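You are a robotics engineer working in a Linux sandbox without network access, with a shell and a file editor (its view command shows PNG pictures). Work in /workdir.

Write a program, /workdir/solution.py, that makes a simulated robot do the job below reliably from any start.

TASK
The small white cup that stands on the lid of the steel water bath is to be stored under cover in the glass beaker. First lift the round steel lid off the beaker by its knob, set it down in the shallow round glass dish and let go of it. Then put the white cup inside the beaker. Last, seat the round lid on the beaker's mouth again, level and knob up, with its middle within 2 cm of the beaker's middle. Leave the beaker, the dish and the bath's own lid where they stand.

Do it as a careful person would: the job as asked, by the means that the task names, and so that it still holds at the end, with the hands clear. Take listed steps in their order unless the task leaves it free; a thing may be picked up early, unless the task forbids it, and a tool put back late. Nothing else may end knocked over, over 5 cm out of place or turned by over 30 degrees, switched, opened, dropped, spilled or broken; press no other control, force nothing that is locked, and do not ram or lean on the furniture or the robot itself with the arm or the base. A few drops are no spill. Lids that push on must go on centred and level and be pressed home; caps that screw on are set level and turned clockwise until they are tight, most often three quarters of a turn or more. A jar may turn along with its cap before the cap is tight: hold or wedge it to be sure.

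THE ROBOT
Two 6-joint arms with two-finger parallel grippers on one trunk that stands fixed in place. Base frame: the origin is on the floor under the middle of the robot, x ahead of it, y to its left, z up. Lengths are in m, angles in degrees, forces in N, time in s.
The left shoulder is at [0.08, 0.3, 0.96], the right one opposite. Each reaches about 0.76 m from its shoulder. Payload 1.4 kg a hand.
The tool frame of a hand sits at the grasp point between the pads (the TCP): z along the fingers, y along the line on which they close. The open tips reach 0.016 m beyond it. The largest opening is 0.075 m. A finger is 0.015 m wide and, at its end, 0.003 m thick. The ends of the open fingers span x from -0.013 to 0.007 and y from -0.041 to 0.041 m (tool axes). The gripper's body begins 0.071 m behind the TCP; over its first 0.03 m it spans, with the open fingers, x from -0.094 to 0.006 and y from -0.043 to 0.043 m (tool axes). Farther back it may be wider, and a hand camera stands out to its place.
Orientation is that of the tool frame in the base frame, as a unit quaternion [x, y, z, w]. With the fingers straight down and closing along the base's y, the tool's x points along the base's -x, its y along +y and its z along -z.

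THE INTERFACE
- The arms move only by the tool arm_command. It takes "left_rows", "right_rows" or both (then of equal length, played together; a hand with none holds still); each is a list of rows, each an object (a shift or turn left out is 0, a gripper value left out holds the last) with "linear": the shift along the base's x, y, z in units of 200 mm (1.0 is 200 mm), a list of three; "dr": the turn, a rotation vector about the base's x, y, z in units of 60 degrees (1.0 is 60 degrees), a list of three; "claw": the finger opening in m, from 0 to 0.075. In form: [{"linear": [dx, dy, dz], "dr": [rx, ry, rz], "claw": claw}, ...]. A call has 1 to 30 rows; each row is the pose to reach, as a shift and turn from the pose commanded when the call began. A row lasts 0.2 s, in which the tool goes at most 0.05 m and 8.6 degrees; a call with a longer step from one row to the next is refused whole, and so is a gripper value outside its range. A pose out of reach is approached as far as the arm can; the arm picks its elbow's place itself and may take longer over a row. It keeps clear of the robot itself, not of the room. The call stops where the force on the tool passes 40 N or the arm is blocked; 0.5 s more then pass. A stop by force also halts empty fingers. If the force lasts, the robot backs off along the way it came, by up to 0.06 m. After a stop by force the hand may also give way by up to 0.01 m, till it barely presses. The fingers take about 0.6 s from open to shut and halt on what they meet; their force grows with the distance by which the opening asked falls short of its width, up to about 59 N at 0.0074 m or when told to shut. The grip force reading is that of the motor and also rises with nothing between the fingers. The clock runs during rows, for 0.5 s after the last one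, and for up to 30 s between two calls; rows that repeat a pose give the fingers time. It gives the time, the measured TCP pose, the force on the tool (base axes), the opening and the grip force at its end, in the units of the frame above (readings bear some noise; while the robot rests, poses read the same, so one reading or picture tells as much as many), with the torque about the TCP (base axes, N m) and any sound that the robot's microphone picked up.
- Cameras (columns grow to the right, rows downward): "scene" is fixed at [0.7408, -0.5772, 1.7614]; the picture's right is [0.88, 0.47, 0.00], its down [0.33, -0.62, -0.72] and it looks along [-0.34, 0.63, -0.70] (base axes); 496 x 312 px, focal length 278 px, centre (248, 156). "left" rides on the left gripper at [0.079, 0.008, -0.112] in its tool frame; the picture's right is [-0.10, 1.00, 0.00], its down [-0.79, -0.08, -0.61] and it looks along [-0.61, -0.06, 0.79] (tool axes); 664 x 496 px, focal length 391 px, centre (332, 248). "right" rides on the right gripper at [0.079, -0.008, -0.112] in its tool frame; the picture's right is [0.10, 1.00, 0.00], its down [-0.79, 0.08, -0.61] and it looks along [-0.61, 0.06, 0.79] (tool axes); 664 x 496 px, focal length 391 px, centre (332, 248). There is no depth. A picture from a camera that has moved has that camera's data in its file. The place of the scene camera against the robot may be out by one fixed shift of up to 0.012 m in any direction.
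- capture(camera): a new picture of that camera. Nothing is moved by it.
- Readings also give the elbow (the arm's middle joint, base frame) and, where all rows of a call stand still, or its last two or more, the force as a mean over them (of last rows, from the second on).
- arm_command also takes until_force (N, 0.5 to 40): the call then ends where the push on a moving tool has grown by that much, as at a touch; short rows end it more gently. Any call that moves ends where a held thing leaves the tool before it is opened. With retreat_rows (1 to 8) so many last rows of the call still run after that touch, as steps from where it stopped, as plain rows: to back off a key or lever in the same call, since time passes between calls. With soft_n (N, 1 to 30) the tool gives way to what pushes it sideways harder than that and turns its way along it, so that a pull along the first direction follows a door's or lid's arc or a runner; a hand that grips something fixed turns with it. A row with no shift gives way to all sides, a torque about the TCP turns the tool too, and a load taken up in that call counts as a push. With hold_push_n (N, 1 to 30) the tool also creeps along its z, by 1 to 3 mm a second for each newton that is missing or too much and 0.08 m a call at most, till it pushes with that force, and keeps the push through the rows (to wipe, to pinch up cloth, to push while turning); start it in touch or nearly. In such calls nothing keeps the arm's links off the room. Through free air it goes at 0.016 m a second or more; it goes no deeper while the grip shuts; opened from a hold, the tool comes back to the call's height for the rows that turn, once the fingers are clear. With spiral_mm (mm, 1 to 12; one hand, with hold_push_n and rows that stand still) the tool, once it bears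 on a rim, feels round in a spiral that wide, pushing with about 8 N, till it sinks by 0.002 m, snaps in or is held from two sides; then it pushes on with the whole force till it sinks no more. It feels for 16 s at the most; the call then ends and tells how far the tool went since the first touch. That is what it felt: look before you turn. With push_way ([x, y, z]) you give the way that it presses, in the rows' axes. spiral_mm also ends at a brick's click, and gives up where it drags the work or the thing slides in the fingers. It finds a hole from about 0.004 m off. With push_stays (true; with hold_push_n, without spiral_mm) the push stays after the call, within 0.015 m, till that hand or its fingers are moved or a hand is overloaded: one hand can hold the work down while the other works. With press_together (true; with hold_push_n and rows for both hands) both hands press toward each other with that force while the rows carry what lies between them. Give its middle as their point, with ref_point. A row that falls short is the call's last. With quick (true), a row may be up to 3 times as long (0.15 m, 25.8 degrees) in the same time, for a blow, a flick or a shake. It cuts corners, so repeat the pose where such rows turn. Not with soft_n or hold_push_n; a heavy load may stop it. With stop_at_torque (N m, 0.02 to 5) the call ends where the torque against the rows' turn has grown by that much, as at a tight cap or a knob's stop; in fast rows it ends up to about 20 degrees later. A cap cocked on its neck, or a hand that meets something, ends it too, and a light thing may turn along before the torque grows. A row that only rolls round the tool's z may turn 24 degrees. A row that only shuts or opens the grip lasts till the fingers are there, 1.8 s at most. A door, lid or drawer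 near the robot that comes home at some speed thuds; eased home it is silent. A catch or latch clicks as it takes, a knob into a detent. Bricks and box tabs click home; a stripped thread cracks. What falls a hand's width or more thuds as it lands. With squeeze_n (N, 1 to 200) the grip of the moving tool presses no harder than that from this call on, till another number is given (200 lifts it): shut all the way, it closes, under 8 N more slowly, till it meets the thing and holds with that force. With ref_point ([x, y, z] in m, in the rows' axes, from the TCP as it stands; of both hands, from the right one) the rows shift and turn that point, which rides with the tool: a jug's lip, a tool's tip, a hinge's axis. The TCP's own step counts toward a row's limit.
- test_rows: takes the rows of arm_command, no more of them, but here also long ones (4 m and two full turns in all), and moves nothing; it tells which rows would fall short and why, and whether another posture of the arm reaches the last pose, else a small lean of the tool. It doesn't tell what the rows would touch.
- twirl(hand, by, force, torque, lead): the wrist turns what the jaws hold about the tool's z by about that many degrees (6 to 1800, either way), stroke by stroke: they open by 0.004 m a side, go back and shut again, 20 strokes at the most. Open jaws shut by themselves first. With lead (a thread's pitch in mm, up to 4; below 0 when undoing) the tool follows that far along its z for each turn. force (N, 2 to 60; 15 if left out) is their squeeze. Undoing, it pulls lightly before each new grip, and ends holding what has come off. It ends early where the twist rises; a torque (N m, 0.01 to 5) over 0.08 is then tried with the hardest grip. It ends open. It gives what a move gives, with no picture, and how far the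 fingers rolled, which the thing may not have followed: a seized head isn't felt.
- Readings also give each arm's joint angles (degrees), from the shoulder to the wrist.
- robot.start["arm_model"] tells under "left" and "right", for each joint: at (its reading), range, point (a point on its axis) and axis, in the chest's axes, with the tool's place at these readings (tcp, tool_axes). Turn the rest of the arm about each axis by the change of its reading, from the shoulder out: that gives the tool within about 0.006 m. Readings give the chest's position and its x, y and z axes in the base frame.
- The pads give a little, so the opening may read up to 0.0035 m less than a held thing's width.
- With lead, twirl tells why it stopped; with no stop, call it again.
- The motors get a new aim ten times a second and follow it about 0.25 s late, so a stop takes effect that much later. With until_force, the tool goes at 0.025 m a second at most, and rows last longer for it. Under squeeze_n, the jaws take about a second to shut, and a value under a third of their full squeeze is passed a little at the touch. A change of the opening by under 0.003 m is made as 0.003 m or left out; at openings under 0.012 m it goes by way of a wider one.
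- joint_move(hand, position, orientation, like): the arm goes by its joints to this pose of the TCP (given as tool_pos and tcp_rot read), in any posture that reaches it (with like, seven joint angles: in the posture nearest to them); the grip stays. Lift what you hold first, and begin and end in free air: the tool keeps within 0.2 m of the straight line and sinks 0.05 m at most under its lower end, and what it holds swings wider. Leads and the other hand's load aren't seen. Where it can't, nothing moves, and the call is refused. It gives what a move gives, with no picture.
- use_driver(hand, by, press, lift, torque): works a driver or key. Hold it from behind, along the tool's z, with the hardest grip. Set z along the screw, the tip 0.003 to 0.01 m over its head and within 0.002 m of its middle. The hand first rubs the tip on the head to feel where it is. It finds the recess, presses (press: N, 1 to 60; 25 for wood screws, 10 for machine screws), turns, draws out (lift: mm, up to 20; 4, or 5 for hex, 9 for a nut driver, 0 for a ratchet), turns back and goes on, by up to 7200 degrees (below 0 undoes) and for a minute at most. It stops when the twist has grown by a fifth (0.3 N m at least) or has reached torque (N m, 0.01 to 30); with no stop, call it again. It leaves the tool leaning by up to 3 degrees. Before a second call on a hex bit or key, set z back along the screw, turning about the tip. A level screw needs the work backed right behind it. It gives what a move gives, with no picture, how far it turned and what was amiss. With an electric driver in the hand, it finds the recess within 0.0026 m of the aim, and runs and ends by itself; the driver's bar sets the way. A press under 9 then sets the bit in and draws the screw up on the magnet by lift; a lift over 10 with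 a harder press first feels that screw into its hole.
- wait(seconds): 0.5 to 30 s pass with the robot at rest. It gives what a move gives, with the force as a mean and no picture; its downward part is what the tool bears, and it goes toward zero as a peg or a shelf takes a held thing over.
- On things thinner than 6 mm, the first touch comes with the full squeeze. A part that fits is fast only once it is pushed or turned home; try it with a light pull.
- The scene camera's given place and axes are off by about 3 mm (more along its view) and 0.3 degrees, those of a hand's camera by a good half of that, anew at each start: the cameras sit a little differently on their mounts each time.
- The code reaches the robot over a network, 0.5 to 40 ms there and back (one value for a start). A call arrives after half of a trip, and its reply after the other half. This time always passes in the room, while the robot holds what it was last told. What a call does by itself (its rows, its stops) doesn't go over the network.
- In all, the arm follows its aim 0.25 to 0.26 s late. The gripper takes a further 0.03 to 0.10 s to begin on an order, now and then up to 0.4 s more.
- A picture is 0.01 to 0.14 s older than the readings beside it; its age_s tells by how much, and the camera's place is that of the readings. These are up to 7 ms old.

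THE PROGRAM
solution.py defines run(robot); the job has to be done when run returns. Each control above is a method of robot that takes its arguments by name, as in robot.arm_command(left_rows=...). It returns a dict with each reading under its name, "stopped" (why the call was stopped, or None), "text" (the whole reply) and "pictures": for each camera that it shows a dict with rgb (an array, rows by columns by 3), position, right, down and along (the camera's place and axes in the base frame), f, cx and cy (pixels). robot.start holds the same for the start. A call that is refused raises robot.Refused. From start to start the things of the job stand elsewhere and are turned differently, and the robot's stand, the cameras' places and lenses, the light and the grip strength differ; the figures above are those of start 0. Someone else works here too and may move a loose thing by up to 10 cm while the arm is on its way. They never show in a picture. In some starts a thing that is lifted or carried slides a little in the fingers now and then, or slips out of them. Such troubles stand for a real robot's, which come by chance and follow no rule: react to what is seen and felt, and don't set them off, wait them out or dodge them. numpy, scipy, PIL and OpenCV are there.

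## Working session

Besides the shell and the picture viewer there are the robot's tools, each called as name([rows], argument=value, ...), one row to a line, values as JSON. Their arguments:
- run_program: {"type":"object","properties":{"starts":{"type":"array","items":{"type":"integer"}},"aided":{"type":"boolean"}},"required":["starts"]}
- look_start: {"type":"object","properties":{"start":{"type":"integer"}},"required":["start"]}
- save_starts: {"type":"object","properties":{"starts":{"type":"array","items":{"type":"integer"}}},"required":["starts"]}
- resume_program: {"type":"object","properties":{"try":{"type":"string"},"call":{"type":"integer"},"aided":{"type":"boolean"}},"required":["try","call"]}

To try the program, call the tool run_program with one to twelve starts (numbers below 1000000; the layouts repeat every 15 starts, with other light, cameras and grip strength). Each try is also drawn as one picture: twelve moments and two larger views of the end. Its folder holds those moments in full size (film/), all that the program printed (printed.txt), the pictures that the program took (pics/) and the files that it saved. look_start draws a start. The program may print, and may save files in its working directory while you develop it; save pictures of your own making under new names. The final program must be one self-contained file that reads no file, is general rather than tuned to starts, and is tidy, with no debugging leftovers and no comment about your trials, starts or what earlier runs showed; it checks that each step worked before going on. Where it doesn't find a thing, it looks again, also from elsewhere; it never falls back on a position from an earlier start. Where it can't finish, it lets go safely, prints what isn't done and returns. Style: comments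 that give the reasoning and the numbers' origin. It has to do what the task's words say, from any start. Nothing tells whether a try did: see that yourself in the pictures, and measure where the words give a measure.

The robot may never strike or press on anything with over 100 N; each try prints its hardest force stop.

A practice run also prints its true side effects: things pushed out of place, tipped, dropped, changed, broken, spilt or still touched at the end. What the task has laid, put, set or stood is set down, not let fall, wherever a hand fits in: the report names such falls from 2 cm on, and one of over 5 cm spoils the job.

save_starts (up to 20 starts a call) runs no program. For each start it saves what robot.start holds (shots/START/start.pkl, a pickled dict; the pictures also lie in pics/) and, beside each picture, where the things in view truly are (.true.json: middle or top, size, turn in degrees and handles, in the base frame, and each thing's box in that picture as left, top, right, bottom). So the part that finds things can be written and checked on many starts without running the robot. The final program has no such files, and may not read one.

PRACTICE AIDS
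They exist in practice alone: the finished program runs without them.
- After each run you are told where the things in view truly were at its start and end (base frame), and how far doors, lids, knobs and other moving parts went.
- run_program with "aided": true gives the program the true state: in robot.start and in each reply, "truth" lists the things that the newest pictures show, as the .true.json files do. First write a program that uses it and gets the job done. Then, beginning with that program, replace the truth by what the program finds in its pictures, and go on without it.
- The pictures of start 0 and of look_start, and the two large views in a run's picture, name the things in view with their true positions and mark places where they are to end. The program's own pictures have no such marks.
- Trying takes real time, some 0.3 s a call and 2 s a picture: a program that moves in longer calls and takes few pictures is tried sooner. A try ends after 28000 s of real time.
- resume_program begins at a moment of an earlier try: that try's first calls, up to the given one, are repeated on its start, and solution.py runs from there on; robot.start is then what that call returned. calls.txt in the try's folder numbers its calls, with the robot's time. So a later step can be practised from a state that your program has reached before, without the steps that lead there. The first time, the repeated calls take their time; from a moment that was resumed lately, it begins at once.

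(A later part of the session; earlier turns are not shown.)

```bash
cd /workdir && cat src/b_vision.py
```

```text
EDGE, CALM, RISE, FALL, DARK, LIGHT = range(6)


def arc(radius, height, first, last, kind, count):
    angle = np.radians(first + (last - first) * (np.arange(count) + 0.5) / count)
    cos, sin, zero = np.cos(angle), np.sin(angle), np.zeros(count)
    return np.c_[radius * cos, radius * sin, zero + height, -sin, cos, zero, zero + kind, zero]


def line(start, end, kind, count):
    start, end = np.array(start, float), np.array(end, float)
    points = start + ((np.arange(count) + 0.5) / count)[:, None] * (end - start)
    return np.c_[points, np.tile([*(end - start), kind, 0], (count, 1))]


def flanks(low_radius, low, high_radius, high, kind, count):
    foot, top = np.array([0.1 * low_radius, low_radius, low]), np.array([0.1 * high_radius, high_radius, high])
    return np.vstack([line(foot, top, kind, count), line(top * [1, -1, 1], foot * [1, -1, 1], kind, count)])


DISH = arc(0.0435, -0.0005, 0, 360, DARK, 56)
BEAKER = np.vstack([arc(0.0352, -0.0016, -105, 105, RISE, 20), arc(0.0336, -0.0008, -105, 105, FALL, 20),
                    arc(0.0344, -0.0008, 105, 255, DARK, 16)])
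LID = np.vstack([arc(0.0337, 0.004, 60, 300, EDGE, 28), arc(0.0337, 0.004, -60, 60, LIGHT, 8),
                 arc(0.034, 0.0003, -80, 80, EDGE, 12), arc(0.0268, 0.0077, -100, 100, EDGE, 8),
                 arc(0.0064, 0.0084, -80, 80, EDGE, 4), flanks(0.0046, 0.009, 0.0046, 0.015, EDGE, 3),
                 flanks(0.01, 0.02, 0.01, 0.024, EDGE, 2), arc(0.0092, 0.0252, 110, 250, EDGE, 7),
                 arc(0.0085, 0.0178, -70, 70, EDGE, 5)])
COVERED_BEAKER = np.vstack([LID, BEAKER[:40]])
CUP_FROM_SIDE = np.vstack([arc(0.0138, 0.021, 0, 360, LIGHT, 20), flanks(0.0152, 0.0172, 0.0152, 0.0205, FALL, 3),
                           flanks(0.012, 0.002, 0.0135, 0.016, EDGE, 8), arc(0.012, -0.0004, -75, 75, RISE, 10),
                           arc(0.0152, 0.0173, -75, 75, FALL, 10)])
CUP_FROM_ABOVE = np.vstack([arc(0.0137, 0.021, 0, 360, RISE, 32), arc(0.0146, 0.021, -110, 110, LIGHT, 10),
                            flanks(0.0153, 0.0172, 0.0153, 0.0205, FALL, 2), arc(0.0153, 0.0171, -75, 75, FALL, 6),
                            flanks(0.0125, 0.002, 0.0144, 0.015, FALL, 6), arc(0.0118, 0.0005, -75, 75, FALL, 8)])
CUP_ANY_WAY = np.vstack([arc(0.015, 0.021, 0, 360, EDGE, 24), arc(0.012, 0.0, 0, 360, EDGE, 20),
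                         arc(0.0152, 0.0172, -90, 90, EDGE, 10), flanks(0.012, 0.002, 0.0138, 0.015, EDGE, 6)])
HANDLE = np.c_[HANDLE_ROD, np.gradient(HANDLE_ROD, axis=0)][np.r_[:10, 13, 20, 24:34, :3, 31:34]]
HANDLE = np.vstack([np.c_[HANDLE, np.tile([kind, sign * aside], (len(HANDLE), 1))]
                    for kind, aside in ((EDGE, 0.0038), (CALM, 0.0065)) for sign in (1, -1)]
                   + [line([-0.003, y - 0.0025, 0], [-0.003, y + 0.0025, 0], EDGE, 5) for y in HANDLE_ROD[[0, -1], 1]])


class View:
    def __init__(self, picture, pos, rot, eye, eye_axes, width):
        self.grey = cv2.cvtColor(picture["rgb"], cv2.COLOR_RGB2GRAY)
        self.focal, self.middle = picture["f"], np.array([picture["cx"], picture["cy"]]) - 0.5
        self.pos, self.rot, self.width = pos, rot, width
        self.origin, self.axes = pos + rot @ eye, rot @ eye_axes
        hidden = np.zeros(self.grey.shape, np.uint8)
        for sign in (1, -1):
            corners = np.vstack([FINGER_ROOT[:1], FINGER, FINGER_ROOT[1:]]) + [0, width / 2, 0]
            pixels = self.project(pos + (corners * [1, sign, 1]) @ rot.T)
            cv2.fillPoly(hidden, [pixels.round().astype(np.int32)], 1)
        hidden[int(self.project(pos + rot @ [0.007, 0, -0.05])[1]):] = 1
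        self.free = (1 - cv2.dilate(hidden, np.ones((7, 7), np.uint8))).astype(np.float32)
        self.filtered = {}

    def project(self, points):
        local = (points - self.origin) @ self.axes
        return local[..., :2] / np.maximum(local[..., 2:], 1e-3) * self.focal + self.middle

    def rays(self, pixels):
        flat = (pixels - self.middle) / self.focal
        return np.concatenate([flat, np.ones_like(flat[..., :1])], -1) @ self.axes.T

    def straight_edges(self):
        found = cv2.createLineSegmentDetector().detect(self.grey)[0]
        ends = np.zeros((0, 2, 2)) if found is None else found.reshape(-1, 2, 2).astype(float)
        length = np.linalg.norm(ends[:, 0] - ends[:, 1], axis=1)
        column, row = ends.mean(1).astype(int).T
        keep = (length > 18) & (cv2.erode(self.free, np.ones((15, 15)))[row, column] > 0)
        rays = self.rays(ends[keep])
        return unit(np.cross(rays[:, 0], rays[:, 1])) @ self.rot, np.minimum(length[keep], 120)

    def slopes(self, blur):
        if blur not in self.filtered:
            smooth = cv2.GaussianBlur(self.grey.astype(np.float32), (0, 0), blur)
            first = [cv2.Sobel(smooth, -1, *order, scale=blur / 8) for order in ((1, 0), (0, 1))]
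            second = [cv2.Sobel(smooth, -1, *order, scale=blur ** 2 / 4) for order in ((2, 0), (1, 1), (0, 2))]
            self.filtered[blur] = cv2.merge(first + second + [self.free])
        return self.filtered[blur]

    def respond(self, outline, places, frames, blur, faint):
        frames, outline = (frames @ self.axes).astype(np.float32), outline.astype(np.float32)
        points = outline[:, :3] @ frames + ((places - self.origin) @ self.axes).astype(np.float32)[:, None]
        ways = outline[:, 3:6] @ frames
        depth = np.maximum(points[..., 2], 1e-3)
        x, y = points[..., 0] / depth, points[..., 1] / depth
        nx, ny = y * ways[..., 2] - ways[..., 1], ways[..., 0] - x * ways[..., 2]
        size = np.hypot(nx, ny) + 1e-9
        nx, ny = nx / size, ny / size
        aside = outline[:, 7] / depth * np.hypot(1, x * nx + y * ny)
        x, y = x + nx * aside, y + ny * aside
        focal, column, row = np.float32([self.focal, *self.middle])
        seen = cv2.remap(self.slopes(blur), x * focal + column, y * focal + row, cv2.INTER_LINEAR)
        gx, gy, gxx, gxy, gyy, free = np.moveaxis(seen, -1, 0)
        across = gx * nx + gy * ny
        bend = gxx * nx * nx + 2 * gxy * nx * ny + gyy * ny * ny
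        kind = outline[:, 6].astype(int)
        signal = np.where(kind >= DARK, bend, np.where(kind <= CALM, np.abs(across), across))
        signal = np.where((kind == FALL) | (kind == LIGHT), -signal, signal)
        clutter = np.where(kind >= DARK, np.abs(gxx + gyy - bend) + np.abs(across) / 2, np.abs(gy * nx - gx * ny))
        value = (signal - clutter) / (np.abs(signal) + clutter + faint)
        return np.where(kind == CALM, -np.maximum(value, 0), value), free

    def facing(self, places, axes):
        axes = np.broadcast_to(axes, places.shape)
        side = unit(np.cross(axes, self.origin - places))
        return np.stack([np.cross(side, axes), side, axes], 1)

    def match(self, outline, places, axes=UP, blur=1.1, faint=3.0, least_seen=0.65):
        frames = np.tile(np.eye(3), (len(places), 1, 1)) if axes is None else self.facing(places, axes)
        scores = []
        for first in range(0, len(places), 200):
            value, free = self.respond(outline, places[first:first + 200], frames[first:first + 200], blur, faint)
            scores.append((value * free).sum(1) / np.maximum(free.sum(1), least_seen * len(outline)))
        return np.concatenate(scores)

    def pixel_steps(self, outline, place):
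        ray = place - self.origin
        distance = np.linalg.norm(ray)
        side = unit(np.cross(ray, UP))
        steps = [side, np.cross(ray, side) / distance, ray / np.abs(outline[:, :2]).max()]
        return np.array(steps) * distance / self.focal

    def fit(self, guise, seed):
        outline, height, _, axis = guise
        steps = self.pixel_steps(outline, seed)

        def rate(places):
            return self.match(outline, places, axis) - 0.01 * ((places[:, 2] - height) / 0.004) ** 2

        trials = seed + grid(np.arange(-4, 5), np.arange(-4, 5), np.arange(-3, 4)) @ steps
        return climb(rate, trials[np.argmax(rate(trials))], steps / 2)

    def best_fit(self, guise, places):
        if len(places) == 0:
            return None, 0.0
        scores, pixels, fits = self.match(guise.outline, places, guise.axis, 1.8, 2.0), self.project(places), []
        for _ in range(5):
            best = np.argmax(scores)
            fits.append(self.fit(guise, places[best]))
            scores[np.linalg.norm(pixels - pixels[best], axis=1) < 8] = -1
        return max(fits, key=lambda found: found[1])

    def track(self, guise, place):
        steps = self.pixel_steps(guise.outline, place)
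        span = 0.012 / np.linalg.norm(steps[0])
        across = np.arange(-span, span, 3)
        return self.best_fit(guise, place + grid(across, across, [-1.5, 0, 1.5]) @ steps)

    def search(self, guise, allowed):
        (rows, columns), height = self.grey.shape, guise.height
        rays = self.rays(grid(np.arange(0.0, columns, 3), np.arange(-30.0, 0.7 * rows, 3)))
        rays = rays[rays[:, 2] * (height - self.origin[2]) > 1e-6]
        places = self.origin + rays * ((height - self.origin[2]) / rays[:, 2:])
        return self.best_fit(guise, places[allowed(places)])

    def hide(self, outline, place, axis):
        pixels = self.project(place + outline[:, :3] @ self.facing(place[None], axis)[0])
        hull = cv2.convexHull(pixels.round().astype(np.int32))
        cv2.fillPoly(self.free, [hull], 0)
        cv2.polylines(self.free, [hull], True, 0, 7)
        self.filtered = {}

    def fit_handle(self, near, span):
        def rater(blur):
            def rate(places):
                return self.match(HANDLE, places, None, blur, 2.0, 1.0) - 0.02 * np.sum(((places - near) / span) ** 2, 1)
            return rate

        trials = near + grid(*[np.arange(-far, far, step) for far, step in zip(span, (0.004, 0.002, 0.002))])
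        seeds = trials[np.argsort(-rater(1.8)(trials))[:8]]
        steps = self.pixel_steps(HANDLE, seeds[0])
        foot, score = max((climb(rater(1.1), seed, steps) for seed in seeds), key=lambda found: found[1])
        width = 2 * HANDLE_RADIUS * self.focal / np.linalg.norm(foot - self.origin)
        cv2.polylines(self.free, [self.project(foot + HANDLE_ROD).round().astype(np.int32)], False, 0, int(width) + 2)
        self.filtered = {}
        return foot, score

    def bench_edge(self):
        ahead = np.arange(0.5, 0.24, -0.002)
        points = grid(ahead, self.origin[1] + np.linspace(-0.08, 0.08, 33), [BENCH])
        pixels = self.project(points).reshape(len(ahead), -1, 2).astype(np.float32)
        seen = cv2.remap(self.grey, pixels, None, cv2.INTER_LINEAR, borderMode=cv2.BORDER_REPLICATE) + 1.0
        darker = np.flatnonzero(np.quantile(seen[3:] / seen[:-3], 0.7, axis=1) < 0.85)
        if len(darker) == 0:
            raise Trouble("the bench's edge is not in view")
        return ahead[darker[0] + 3]

    def fit_held(self, outline, place, axis, pivot):
        """pivot: height on the thing's axis about which it may have tilted."""
        hinge = place + axis * pivot
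        tilts = unit(np.array([np.cross(self.rot[:, 1], axis), self.rot[:, 1]]))

        def unpack(trials):
            axes = unit(axis + trials[:, 3:] @ tilts)
            return trials[:, :3] - axes * pivot, axes

        def rater(blur):
            def rate(trials):
                moved = np.linalg.norm(trials[:, :3] - hinge, axis=1) / 0.006
                tilted = np.linalg.norm(trials[:, 3:], axis=1) / 0.15
                return self.match(outline, *unpack(trials), blur=blur) - 0.01 * (moved ** 2 + tilted ** 2)
            return rate

        steps = np.diag([0, 0, 0, 1, 1]) / self.focal * 0.14 / np.abs(outline[:, :2]).max()
        steps[:3, :3] = self.pixel_steps(outline, hinge)
        trials = np.r_[hinge, 0, 0] + grid(np.arange(-6, 7, 3), np.arange(-24, 25, 3), np.arange(-3, 4, 1.5),
                                           np.arange(-12, 13, 3), [0]) @ steps
        scores = rater(1.8)(trials)
        fits = [climb(rater(1.1), trials[i], steps) for i in np.argsort(-scores)[:3]]
        best, score = max(fits, key=lambda found: found[1])
        places, axes = unpack(best[None])
        return places[0], axes[0], score


def camera_shift(views):
    def rater(blur):
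        def rate(shifts):
            total = 0.0
            for view in views:
                parts = []
                for sign, kind in ((1, RISE), (-1, FALL)):
                    corners = (FINGER + [0, view.width / 2, 0]) * [1, sign, 1]
                    parts += [line(a, b, kind, n) for a, b, n in zip(corners, corners[1:], (6, 12, 2, 6, 8))]
                frames = np.broadcast_to(view.rot.T, (len(shifts), 3, 3))
                total += view.respond(np.vstack(parts), view.pos - shifts @ view.rot.T, frames, blur, 15.0)[0].mean(1)
            return total / len(views)
        return rate

    trials = grid(*[np.arange(-0.0075, 0.008, 0.0015)] * 3)
    steps = views[0].axes.T @ views[0].rot * [[0.0004], [0.0004], [0.001]]
    rough, _ = climb(rater(2.0), trials[np.argmax(rater(2.0)(trials))], steps)
    return climb(rater(1.0), rough, steps / 2)
```

```bash
cd /workdir && cat src/c_plan.py
```

```text
def rod(start, end):
    return np.linspace(start, end, int(np.linalg.norm(np.subtract(end, start)) / 0.007) + 2)


def ring(middle, radius, thickness):
    points = middle + arc(radius, 0, 0, 360, EDGE, int(radius / 0.001))[:, :3]
    return np.c_[points, np.full(len(points), thickness)]


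def box_gap(points, low, high):
    beyond = np.maximum(np.float32(low) - points, points - np.float32(high))
    return np.linalg.norm(np.maximum(beyond, 0), axis=-1) + np.minimum(beyond.max(-1), 0)


SECTIONS = np.array([[-62, -90, 27], [-54, -88, 27], [-44, -66, 22], [-30, -46, 14.8], [-12, -29, 7.5],
                     [16.3, -6.5, 2.7]]) / 1000
FINGER_BACK = 0.0066

BATH_BOX = np.array([[-0.098, -0.36, -0.3], [0.45, 0.071, 0.0]])
BATH_CORNER = rod([-0.094, -0.356, -0.28, 0.006], [-0.094, -0.356, -0.08, 0.006])
PUMP_BOX = np.array([[-0.24, 0.12, -0.3], [0.016, 0.29, -0.175]])
FIXTURES = np.vstack([np.c_[HANDLE_ROD, np.full(len(HANDLE_ROD), HANDLE_RADIUS)],
                      rod([0.014, 0.103, 0.101, 0.014], [0.07, 0.103, 0.101, 0.014])[::2],
                      rod([0.047, 0.103, 0.115, 0.014], [0.047, 0.103, 0.22, 0.014])[::2]])


class Space:
    def __init__(self, arm, boxes, balls):
        self.arm, self.boxes, self.balls = arm, boxes, balls
        self.camera = arm.eye - 0.012 * arm.eye_axes[:, 2]

    def gap(self, pos, rots, width, balls):
        local = np.float32((balls[:, :3] - pos[:, None]) @ rots)
        x, y, z = np.moveaxis(local, -1, 0)
        edge, thick = (np.interp(z, SECTIONS[:, 0], SECTIONS[:, i]) for i in (1, 2))
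        outward = np.abs(y) - width / 2
        gaps = [np.maximum.reduce([x - FINGER_BACK, 0.75 * (edge - x), -outward, 0.93 * (outward - thick),
                                   z - SECTIONS[-1, 0], -0.071 - z]),
                box_gap(local, [-0.094, -0.043, -0.09], [0.006, 0.043, -0.068]),
                box_gap(local, [-0.02, width / 2 - 0.045, -0.071], [0.006, width / 2, -0.056]),
                box_gap(local, [-0.09, -width / 2, -0.071], [-0.068, 0.045 - width / 2, -0.056]),
                np.maximum(np.hypot(x - WRIST[0], y) - 0.029, z + 0.08),
                np.linalg.norm(local - self.camera, axis=-1) - 0.016,
                np.linalg.norm(balls[:, :3] - (pos + rots @ WRIST + 0.065 * UP)[:, None], axis=-1) - 0.038]
        return (np.minimum.reduce(gaps) - balls[:, 3]).min(1)

    def room(self, pos, rots, width):
        corners = [[x, side * (width / 2 + thick), z, -0.003] for z, edge, thick in SECTIONS
                   for x in (edge, FINGER_BACK) for side in (1, -1)]
        stalk = np.linspace(np.r_[self.camera, 0.016], np.r_[WRIST[0], 0, -0.13, 0], 5)
        hand = np.vstack([corners, stalk, grid([-0.094, 0.006], [-0.043, 0.043], [-0.09], [0])])
        rooms = []
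        for first in range(0, len(pos), 200):
            some = pos[first:first + 200], rots[first:first + 200]
            points = np.float32(some[0][:, None] + hand[:, :3] @ some[1].swapaxes(1, 2))
            gaps = [(box_gap(points, *box) - hand[:, 3]).min(1) for box in self.boxes]
            rooms.append(np.min(gaps + [self.gap(*some, width, self.balls)], 0))
        return np.concatenate(rooms)

    def room_along(self, pos, rots, width, shifts):
        return np.min([self.room(pos + share * shifts, rots, width) for share in np.arange(1, 7) / 6], 0)

    def room_from_above(self, points, stances, hold, width):
        rots = attitude(stances)
        pos = points - rots @ hold
        above = 0.1 * UP - 0.03 * heading(stances[:, 0])
        room = np.minimum(self.room(pos, rots, width), self.room_along(pos, rots, width, above))
        return np.where(self.arm.within_reach(pos, rots), room, -1)

    def choose(self, points, stances, costs, hold, width):
        points = np.broadcast_to(points, stances.shape)
        room = self.room_from_above(points, stances, hold, width)
        for i in np.argsort(costs - np.minimum(room, 0.012))[:100]:
            rot = attitude(stances[i])
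            if room[i] > 0.003 and self.arm.reaches(points[i] - rot @ hold, rot):
                return Stance(*stances[i])
        return None


UNDER_BAR, PAST_LEG = (0.075, (75, 90)), (0.0, (0, 10, 20, 30, 45))
PUSHES = [(0.075, (90,), 0, -0.0065, 0), (*UNDER_BAR, 90, 0.002, 0), (*UNDER_BAR, 90, 0.005, 12),
          (*PAST_LEG, 90, 0.003, 0), (*PAST_LEG, 90, 0.009, 25)]

Plan = namedtuple("Plan", "stance width hold start way stroke room")


def awkwardness(cups):
    from_bar = np.hypot(cups[..., 0], np.maximum(cups[..., 1], 0))
    return np.linalg.norm((cups - [0.05, 0.037, 0]) * [0.4, 1, 0], axis=-1) + 3 * np.maximum(0.05 - from_bar, 0)


class BathPlanner(Space):
    """Works in the frame of the handle's left foot."""

    WAYS = np.array([[0.09, 0.0], [0.09, 0.02], [0.09, 0.045], [0.09, 0.08], [0.05, 0.05], [0.05, 0.08]])

    def __init__(self, arm, foot, cup):
        super().__init__(arm, [BATH_BOX], FIXTURES)
        self.foot, self.cup = foot, cup - foot
        self.cup_wall = np.vstack([ring(self.cup + 0.019 * UP, 0.013, 0.002), ring(self.cup + 0.01 * UP, 0.011, 0.002)])

    def way_in(self, pos, rots, width, fetching):
        back = -unit(rots[:, :, 2] * [1, 1, 0])
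        ways = np.array([length * back + rise * UP for length, rise in self.WAYS])
        rooms = []
        for way in ways:
            room = [self.room_along(pos, rots, width, way), self.room_along(pos + way, rots, width, PORCH)]
            room += [self.gap(pos + share * way, rots, width, self.cup_wall) + 0.008 for share in (0.1, 0.2, 0.35)]
            if fetching:
                cups = self.cup_wall[:, :3] + np.linspace(0 * way, way, 12)[:, :, None]
                room.append(cdist(cups.reshape(-1, 3), HANDLE_ROD).reshape(12, len(pos), -1).min((0, 2)) - 0.006)
                room.append(way[:, 2] / 2)
            rooms.append(np.where(self.arm.within_reach(self.foot + pos + way, rots), np.min(room, 0), -1))
        best = np.argmax(rooms, 0), np.arange(len(pos))
        return ways[best], np.array(rooms)[best]

    def place(self, stances, hold, starts, width):
        rots = attitude(stances)
        pos = self.cup + starts - rots @ hold
        return pos, rots, np.where(self.arm.within_reach(self.foot + pos, rots), self.room(pos, rots, width), -1)

    def grip(self):
        options = grid(np.arange(-48, 16, 3), np.arange(50, 87, 2), np.arange(-12, 25, 4), [0.003, 0.007])
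        stances, width = options[:, :3], 0.037
        starts = options[:, 3:] * heading(stances[:, 0]) + 0.011 * UP
        cost = np.abs(options - [0, 50, 0, 0.007]) @ [2e-5, 1e-4, 1e-4, 0.4]
        pos, rots, room = self.place(stances, TIP_HOLD, starts, width)
        top = np.argsort(cost - np.minimum(room, 0.012))[:100]
        ways, way_room = self.way_in(pos[top], rots[top], width, True)
        room = np.minimum(room[top], way_room)
        best = np.argmin(cost[top] - np.minimum(room, 0.012))
        return Plan(Stance(*stances[top[best]]), width, TIP_HOLD, starts[top[best]], ways[best], None, room[best])

    def push(self, width, rolls, face, past, slip):
        options = grid(np.arange(-64, 13, 4), np.arange(68, 89, 2), rolls, [0.009, 0.014])
        stances, heights = options[:, :3], options[:, 3:]
        ahead, aside, along = (heading(stances[:, 0] + face + angle) for angle in (-90, 0, slip))
        hold = TIP_HOLD - [0, width / 2, 0]
        starts = past * ahead - (CUP_RADIUS + 0.003) * aside + heights * UP
        pos, rots, room = self.place(stances, hold, starts, width)
        keep = np.flatnonzero(room >= min(room.max(), 0))
        lengths = np.arange(0.004, 0.036 if slip else 0.08, 0.004)[:, None, None]
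        strokes = lengths * along[keep]
        rooms = np.array([np.minimum(room[keep], self.room(pos[keep] + s, rots[keep], width)) for s in strokes])
        rooms = np.minimum.accumulate(rooms)
        pushed, drawn = lengths * np.cos(np.radians(slip)) - 0.004, 0.42 * lengths * np.sin(np.radians(slip))
        gain = awkwardness(self.cup) - awkwardness(self.cup + pushed * aside[keep] - drawn * ahead[keep])

        def worth(gain, room):
            return np.where(gain > 0.006, gain, -1) + 4 * np.minimum(room, 0.004) + 2 * np.minimum(room, 0.008)

        length, top = np.unravel_index(np.argsort(-worth(gain, rooms), None)[:30], gain.shape)
        ways, way_room = self.way_in(pos[keep[top]], rots[keep[top]], width, False)
        room = np.minimum(rooms[length, top], way_room)
        worths = worth(gain[length, top], room)
        best = np.argmax(worths)
        index = keep[top[best]]
        return worths[best], Plan(Stance(*stances[index]), width, hold, starts[index], ways[best],
                                  strokes[length[best], top[best]], room[best])

    def plan(self):
        grip = self.grip()
        if grip.room > 0.0045:
            return grip
        worth, push = max((self.push(*manner) for manner in PUSHES), key=lambda option: option[0])
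        return push if worth > -0.5 and push.room > grip.room else grip
```

```bash
cd /workdir && cat src/d_job.py
```

```text
Guise = namedtuple("Guise", "outline height least axis", defaults=[UP])
COVERED = Guise(COVERED_BEAKER, BEAKER_RIM, 0.25)
UNCOVERED = Guise(BEAKER, BEAKER_RIM, 0.3)
EMPTY_DISH = Guise(DISH, DISH_RIM, 0.22)
LOW_LID = Guise(LID, GLASS_FLOOR, 0.24)
HIGH_CUP = Guise(CUP_FROM_SIDE, BATH_TOP, 0.27)
LOW_CUP = Guise(CUP_FROM_ABOVE, BENCH, 0.3)
UPENDED_CUP = Guise(CUP_ANY_WAY, BENCH + CUP_HEIGHT, 0.3, -UP)
LYING_CUPS = [Guise(CUP_ANY_WAY, BENCH + 0.0118, 0.3, unit(heading(yaw) + 0.186 * UP)) for yaw in range(0, 360, 15)]

PAD_HOLD = np.array([-0.001, 0.0, 0.0095])
TRAVEL = 1.055


class Thing:
    def __init__(self, name, *guises):
        self.name, self.guises, self.guise, self.place = name, guises, guises[0], None

    def spot(self, view):
        turned = [guise for guise in self.guises if guise is not self.guise and guise.outline is self.guise.outline
                  and guise.axis @ self.guise.axis > 0.8]
        fits = [(*view.track(guise, self.place), guise) for guise in [self.guise] + turned]
        place, score, guise = max(fits, key=lambda found: found[1])
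        score += 0.05
        if score < guise.least + 0.1:
            wide = view.search(guise, lambda places: apart(places, self.place) < 0.13)
            place, score = max((place, score), wide, key=lambda found: found[1])
        if score < guise.least:
            self.place = None
            raise Trouble("the %s is not where it was" % self.name)
        moved, self.place, self.guise = np.linalg.norm(place - self.place), place, guise
        if moved > 0.025:
            raise Trouble("the %s has been moved" % self.name)
        return moved

    def seek(self, views):
        def on_bench(places):
            return (places[:, 0] > 0.28) & (places[:, 0] < 0.75) & (np.abs(places[:, 1]) < 0.65)

        best = 0.0
        for view in views:
            for guise in self.guises:
                place, score = view.search(guise, on_bench)
                if score - guise.least > best:
                    best, self.guise, self.place = score - guise.least, guise, place
            if best > 0.1:
                break
        return best > 0


class Job:
    def __init__(self, robot):
        self.left, self.right = Arm(robot, "left"), Arm(robot, "right")
        self.beaker, self.dish = Thing("beaker", UNCOVERED), Thing("dish", EMPTY_DISH)
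        self.lid, self.cup = Thing("lid", COVERED, LOW_LID), Thing("cup", LOW_CUP, UPENDED_CUP, *LYING_CUPS)
        self.cup.guise = HIGH_CUP
        self.edge = self.handle = None
        self.way_out = []

    def bench_shots(self, arm):
        for yaw, height, pitch in ((20, 1.18, 40), (-20, 1.18, 40), (-20, 1.11, 25), (20, 1.11, 25),
                                   (40, 1.07, 5), (0, 1.07, 5), (-40, 1.07, 5)):
            point = at_height(arm.pivots[0], height) + (0.3 if pitch > 5 else 0.26) * heading(yaw)
            arm.travel(point, Stance(yaw, pitch), TCP, TRAVEL)
            yield arm.shoot()

    def bath_shots(self):
        for x, y, z, yaw in ((0.33, 0.26, 1.3, -15), (0.4, 0.33, 1.28, 5), (0.42, 0.2, 1.3, 0), (0.42, 0.42, 1.3, -10)):
            self.left.go(np.array([x, y, z]), Stance(yaw, 60))
            yield self.left.shoot()

    def survey_bench(self):
        for arm in (self.right, self.left):
            arm.go(np.array([0.285, arm.pivots[0, 1], 1.03]), Stance(0, 0))
        arm = self.right
        shots = [arm.shoot(), *islice(self.bench_shots(arm), 4)]
        arm.calibrate(shots)
        views = [arm.view(shot) for shot in shots]
        self.edge = views[0].bench_edge()
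        self.dish.seek(views[::-1])
        self.lid.seek(views[1:])
        self.beaker.place = at_height(self.locate(self.lid), BEAKER_RIM)

    def survey_bath(self):
        arm, more = self.left, self.bath_shots()
        shots = [arm.shoot()]
        self.park(arm)
        shots += [arm.shoot(), *islice(more, 2)]
        arm.calibrate(shots)
        best = 0.1
        for count, shot in enumerate(chain(shots[2:], more), 1):
            foot, score = arm.view(shot).fit_handle(np.array([0.57, 0.3, BATH_TOP]), [0.1, 0.2, 0.012])
            if score > best:
                self.handle, best = foot, score
            if count > 1 and self.handle is not None:
                return
        raise Trouble("the handle of the bath's lid is not found")

    def locate(self, thing):
        for arm in (self.right, self.left):
            if thing.place is None and (arm is self.right or thing is self.cup):
                self.make_way_for(arm)
                thing.seek(map(arm.view, self.bench_shots(arm)))
        if thing.place is None:
            raise Trouble("the %s is not found" % thing.name)
        return thing.place

    def park(self, arm):
        point = np.array([0.27, arm.pivots[0, 1], 1.15])
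        if np.linalg.norm(arm.pos - point) > 0.02:
            arm.travel(point, Stance(0, 45), TCP, TRAVEL)

    def make_way_for(self, arm):
        other = self.left if arm is self.right else self.right
        if other.pos[1] / other.pivots[0, 1] < 0.65:
            self.park(other)

    def withdraw(self):
        while self.way_out:
            self.left.go(*self.way_out[0], step=0.015)
            self.way_out.pop(0)
        for arm in (self.right, self.left):
            if arm.pos[2] < TRAVEL - 0.015:
                arm.go(at_height(arm.pos, TRAVEL) - 0.02 * heading(arm.stance.yaw) * (arm.pos[2] < 0.95), step=0.02)

    def bench_space(self, arm, aim):
        balls = [BATH_CORNER + [*self.handle, 0]]
        if aim is not self.beaker and self.beaker.place is not None:
            balls += [ring(self.beaker.place - depth * UP, 0.032, 0.004) for depth in (0.004, 0.03, 0.06)]
        if aim is self.cup and self.lid.place is not None:
            balls += [ring(self.lid.place + 0.008 * UP, 0.04, 0.004), [[*self.lid.place + 0.016 * UP, 0.011]]]
        bench = [[self.edge, -1, 0], [2, 1, BENCH - 0.002]]
        return Space(arm, [BATH_BOX + self.handle, PUMP_BOX + self.handle, bench], np.vstack(balls))

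    def turn_clear(self, aim, point, stance, hold, width):
        changes = grid(np.arange(-60, 61, 5), [0, 3, 6], [0])
        costs = np.abs(changes) @ [1e-4, 1e-3, 0]
        return self.bench_space(self.right, aim).choose(point, changes + stance, costs, hold, width)

    def approach(self, arm, thing, stance, hold, offset, hover, tolerance):
        self.make_way_for(arm)
        arm.travel(thing.place + offset + 0.045 * UP - 0.03 * heading(stance.yaw), stance, hold, TRAVEL)
        thing.spot(arm.look())
        for _ in range(3):
            arm.settle(thing.place + offset + hover * UP, stance, hold)
            if thing.spot(arm.look()) < tolerance:
                break

    def take_lid(self, target):
        arm, lid, knob = self.right, self.lid, KNOB_HEIGHT * UP
        places = [at_height(self.locate(thing), BEAKER_RIM + 0.025) + knob for thing in (target, lid)]
        stance = arm.reachable(places, Stance(arm.azimuth(lid.place) / 2, 32), PAD_HOLD)
        stance = self.turn_clear(self.beaker if lid.guise is COVERED else lid, lid.place + knob, stance, PAD_HOLD, 0.05)
        if not stance:
            raise Trouble("the hand does not fit in to the lid")
        arm.release(0.05)
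        self.approach(arm, lid, stance, PAD_HOLD, knob, 0.0, 0.003)
        if lid.guise is COVERED:
            self.beaker.place = lid.place
        arm.seize(lid, 25, 0.016, 0.023)
        arm.carry(lid.place + 0.025 * UP, step=0.01)

    def move_lid(self, target, sink, guise):
        arm, lid = self.right, self.lid
        if not arm.load:
            self.take_lid(target)
        stance = arm.load.stance._replace(yaw=arm.azimuth(self.locate(target)) / 2)
        arm.travel(target.place + 0.025 * UP, stance, arm.load.foot, BEAKER_RIM + 0.025)
        target.spot(arm.look_past_load(LID, KNOB_HEIGHT))
        arm.settle(target.place + 0.008 * UP, stance, arm.load.foot)
        arm.carry(target.place - sink * UP, stance, step=0.004)
        lid.guise, lid.place = guise, target.place - sink * UP
        arm.release(0.04)
        arm.go(arm.pos + 0.04 * UP - 0.03 * heading(stance.yaw), step=0.015)
        view = arm.look()
        lid.spot(view)
        _, axis, _ = view.fit_held(LID, lid.place, UP, 0.0)
        if apart(lid.place, target.place) > 0.01 or axis[2] < np.cos(np.radians(8)):
            raise Trouble("the lid does not sit level in the middle of the %s" % target.name)
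        self.withdraw()

    def look_over_bath(self, point, stance, hold, doubt):
        arm = self.left
        stance = arm.reachable([point], stance, hold)
        arm.go(point + max(0, (attitude(stance) @ (hold - arm.eye))[2]) * UP, stance, hold)
        view = arm.look()
        foot, score = view.fit_handle(self.handle, doubt)
        if score < 0.08:
            raise Trouble("the handle of the bath's lid is not made out")
        self.handle, moved = foot, foot - self.handle
        return view, moved

    def find_cup_on_bath(self):
        def on_lid(places):
            return (np.abs(places - self.handle - [0.01, -0.06, 0])[:, :2] < [0.105, 0.13]).all(1)

        if self.left.pos[2] < BATH_TOP:
            self.left.travel(np.array([0.33, 0.26, 1.26]), Stance(0, 60), TCP, TRAVEL)
        for offset, yaw in (([-0.085, -0.02, 0.055], 0), ([-0.085, 0.04, 0.055], -30), ([-0.12, -0.07, 0.07], 0)):
            view, _ = self.look_over_bath(self.handle + offset, Stance(yaw, 60), TIP_HOLD, [0.024, 0.016, 0.012])
            place, score = view.search(HIGH_CUP._replace(height=self.handle[2]), on_lid)
            if score > HIGH_CUP.least:
                self.cup.place = at_height(place, self.handle[2])
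                return True
        return False

    def aim_at_cup(self):
        arm, cup = self.left, self.cup
        plan = BathPlanner(arm, self.handle, cup.place).plan()
        for _ in range(3):
            yaw, pitch, roll = plan.stance
            point = at_height(cup.place + plan.start - 0.085 * heading(yaw), self.handle[2] + 0.045)
            point[0] = min(point[0], self.handle[0] - 0.04)
            stance = Stance(yaw, min(pitch, 60 + roll / 5), roll)
            view, moved = self.look_over_bath(point, stance, plan.hold, [0.008] * 3)
            cup.place = cup.place + moved
            cup.spot(view)
            cup.place[2] = self.handle[2]
            plan = BathPlanner(arm, self.handle, cup.place).plan()
            if abs(plan.stance.yaw - yaw) < 20 and abs(plan.stance.roll - roll) < 40:
                break
        return plan

    def reach_for_cup(self):
        arm, cup = self.left, self.cup
        stance, width, hold, start, way, stroke, room = self.aim_at_cup()
        if room < -0.004:
            raise Trouble("the hand does not fit in to the cup")
        point = cup.place + start
        arm.release(width)
        self.way_out = [(point + way + PORCH, stance, hold)]
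        for share in (1, 0.5, 0.2, 0):
            arm.settle(point + share * way, stance, hold)
            self.way_out.insert(0, (point + share * way + 0.003 * UP * (stroke is None), stance, hold))
        if stroke is None:
            arm.seize(cup, 8, 0.024, 0.032)
        else:
            arm.settle(point + stroke, stance, hold)
        self.withdraw()

    def free_spot(self):
        spots = grid([self.edge + 0.05], np.arange(-0.02, 0.101, 0.01), [BENCH])
        room = [apart(spots, thing.place) for thing in (self.beaker, self.dish) if thing.place is not None]
        return spots[np.argmax(np.min(room + [np.full(len(spots), 0.15)], 0))]

    def resting_stances(self, arm):
        spot = self.free_spot()
        stances = grid([np.clip(arm.azimuth(spot), -20, 20)], np.arange(10, 87, 2), [0])
        return stances[self.bench_space(arm, self.cup).room_from_above(spot + 0.013 * UP, stances, TIP_HOLD, 0.05) > 0.008]

    def set_down(self, arm):
        thing, _, hold, axis, _ = arm.load
        spot, stances = self.free_spot(), self.resting_stances(arm)
        if len(stances) == 0:
            raise Trouble("there is no free place for the %s" % thing.name)
        upright = attitude(stances)[:, 2] @ axis
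        stance, upright = Stance(*stances[np.argmax(upright)]), upright.max()
        lean = np.sqrt(max(1 - upright ** 2, 0))
        foot = spot + max(0.012 * lean, CUP_RADIUS * lean - CUP_HEIGHT * upright) * UP
        self.make_way_for(arm)
        if arm.pos[2] > BATH_TOP:
            arm.carry(np.minimum(arm.at(hold), [self.edge + 0.08, np.inf, np.inf]))
            arm.carry(foot + 0.12 * UP, stance)
        arm.travel(foot + 0.015 * UP, stance, hold, BENCH + 0.12)
        arm.carry(foot - 0.002 * UP, stance, step=0.004)
        thing.guise, thing.place = LOW_CUP if thing is self.cup else LOW_LID, spot if upright > 0.7 else None
        arm.release(0.05)
        arm.go(arm.pos + 0.1 * UP - 0.03 * heading(stance.yaw), step=0.02)

    def shift_cup(self):
        cup = self.cup
        offset = 0.019 * cup.guise.axis
        offset[2] = max(offset[2], BENCH + 0.013 - cup.place[2])
        for arm in (self.right, self.left) if cup.place[1] < 0 else (self.left, self.right):
            stances = grid(np.arange(-60, 61, 10), np.arange(0, 57, 8), np.arange(-105, 106, 15))
            costs = np.abs(stances - [0, 24, 0]) @ [2e-5, 2e-5, 2e-5]
            stances = stances + [arm.azimuth(cup.place), 0, 0]
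            rots = attitude(stances)
            upright = (attitude(self.resting_stances(arm))[:, 2] @ (cup.guise.axis @ rots).T).max(0, initial=-1)
            costs += 0.02 * (1 - upright) + 0.02 * np.abs(rots[:, :, 1] @ cup.guise.axis)
            fit = (np.abs(rots[:, :, 1] @ cup.guise.axis) < 0.25) & (np.abs(rots[:, 2, 1]) < 0.25)
            stance = self.bench_space(arm, cup).choose(cup.place + offset, stances[fit], costs[fit], PAD_HOLD, 0.044)
            if stance:
                break
        else:
            raise Trouble("no hand fits in to the cup")
        arm.release(0.044)
        self.approach(arm, cup, stance, PAD_HOLD, offset, 0.022, 0.003)
        arm.go(cup.place + offset + 0.005 * UP, stance, PAD_HOLD, step=0.005)
        arm.settle(cup.place + offset, stance, PAD_HOLD)
        arm.seize(cup, 8, 0.022, 0.032)
        arm.carry(cup.place + 0.1 * UP - 0.03 * heading(stance.yaw), step=0.015)

    def pinch_stance(self):
        arm, cup, beaker = self.right, self.cup, self.locate(self.beaker)
        if cup.guise is not LOW_CUP:
            return None
        pitch = arm.reachable([beaker - 0.025 * UP], Stance(arm.azimuth(beaker) / 2, 19), TIP_HOLD).pitch
        return self.turn_clear(cup, cup.place + 0.014 * UP, Stance(10, pitch), TIP_HOLD, 0.04)

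    def pinch_cup(self, stance):
        arm, cup = self.right, self.cup
        offset = turn([0, 0, np.radians(stance.yaw)]) @ [-0.004, 0.0115, CUP_HEIGHT - 0.0065]
        arm.release(0.019)
        self.approach(arm, cup, stance, TIP_HOLD, offset, 0.016, 0.002)
        arm.go(cup.place + offset + 0.003 * UP, stance, TIP_HOLD, step=0.004)
        arm.settle(cup.place + offset, stance, TIP_HOLD)
        arm.seize(cup, 8, 0.0036, 0.012, shut=0.003)
        arm.carry(cup.place + 0.02 * UP, stance, step=0.008)

    def lowest_release(self, stance, opening):
        rot, rim, load = attitude(stance), self.beaker.place, self.right.load
        collar = ring(rot @ load.axis * CUP_HEIGHT, CUP_RADIUS, 0)[:, :3]
        outline = np.vstack([FINGER_ROOT[:1], FINGER, FINGER_ROOT[1:]]) + [0, opening / 2, 0]
        outline = np.linspace(outline[:-1], outline[1:], 30).reshape(-1, 3)
        fingers = (np.vstack([outline, outline * [1, -1, 1]]) - load.foot) @ rot.T
        for depth in np.arange(0.065, 0.045, -0.001):
            inside = np.vstack([collar, fingers[fingers[:, 2] < depth]])[:, :2]
            middle, radius = cv2.minEnclosingCircle(np.float32(1000 * inside))
            if radius / 1000 < BEAKER_BORE - 0.004:
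                break
        return rim - [middle[0] / 1000, middle[1] / 1000, depth]

    def open_in_beaker(self, widths):
        arm = self.right
        for width in widths:
            arm.release(width)
            if arm.width < width - 0.002:
                arm.grip(max(arm.width - 0.008, 0))
                break

    def lower_cup(self):
        arm, beaker = self.right, self.beaker
        stance = arm.load.stance._replace(yaw=arm.azimuth(self.locate(beaker)) / 2)
        arm.travel(beaker.place + 0.018 * UP, stance, arm.load.foot, BEAKER_RIM + 0.022)
        beaker.spot(arm.look_past_load(CUP_FROM_ABOVE, CUP_HEIGHT))
        opening, (cup, _, hold, axis, _) = max(arm.width + 0.005, 0.012), arm.load
        foot, rim = self.lowest_release(stance, opening), beaker.place[2]
        for steps in (1, 3, 5):
            arm.settle(at_height(foot, rim - 0.015), stance, hold)
            for above in (0.016, 0.005):
                arm.go(foot + above * UP, stance, hold, step=0.005)
            arm.settle(foot, stance, hold)
            cup.place = beaker.place - (BEAKER_RIM - GLASS_FLOOR) * UP
            self.open_in_beaker(opening + 0.004 * np.arange(steps))
            arm.go(foot + 0.03 * UP, stance, hold, step=0.006)
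            arm.go(at_height(foot, rim + 0.005), stance, hold)
            view = arm.look()
            beaker.spot(view)
            if view.fit_held(CUP_FROM_ABOVE, arm.at(hold), arm.rot @ axis, CUP_HEIGHT)[2] < 0.3:
                return self.withdraw()
        cup.place = None
        raise Trouble("the cup clings to a finger")

    def stow_cup(self):
        left, right, cup = self.left, self.right, self.cup
        for _ in range(20):
            if right.load and right.width < 0.015:
                self.lower_cup()
            elif right.load or left.load:
                self.set_down(right if right.load else left)
            elif cup.guise is HIGH_CUP and self.find_cup_on_bath():
                self.reach_for_cup()
            elif apart(self.find_cup_on_bench(), self.locate(self.beaker)) < BEAKER_BORE:
                return
            elif stance := self.pinch_stance():
                self.pinch_cup(stance)
            else:
                self.shift_cup()
        raise Trouble("the cup is still not in the beaker")

    def find_cup_on_bench(self):
        if self.cup.guise is HIGH_CUP:
            self.cup.place = None
            self.park(self.left)
        return self.locate(self.cup)

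    def uncover(self):
        self.move_lid(self.dish, DISH_RIM - GLASS_FLOOR, LOW_LID)

    def cover(self):
        self.move_lid(self.beaker, 0.0, COVERED)

    def let_go(self):
        for arm in (self.left, self.right):
            if arm.load:
                self.set_down(arm)

    def stand_clear(self):
        for arm in (self.left, self.right):
            self.park(arm)

    def attempt(self, step, tries):
        for earlier in range(tries):
            try:
                if earlier:
                    self.withdraw()
                step()
                return True
            except Trouble as trouble:
                print("Trouble: %s." % trouble)
        return False


def run(robot):
    job = Job(robot)
    steps = [(job.survey_bench, 2, "find the beaker"), (job.survey_bath, 2, "find the bath's lid"),
             (job.uncover, 5, "set the lid down in the dish"), (job.stow_cup, 10, "put the cup in the beaker"),
             (job.cover, 5, "seat the lid on the beaker")]
    while steps and job.attempt(*steps[0][:2]):
        steps.pop(0)
    for step in (job.withdraw, job.let_go, job.stand_clear):
        job.attempt(step, 3)
    print("Not done: %s." % "; ".join(what for _, _, what in steps) if steps else "Done: the cup is under cover.")
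```

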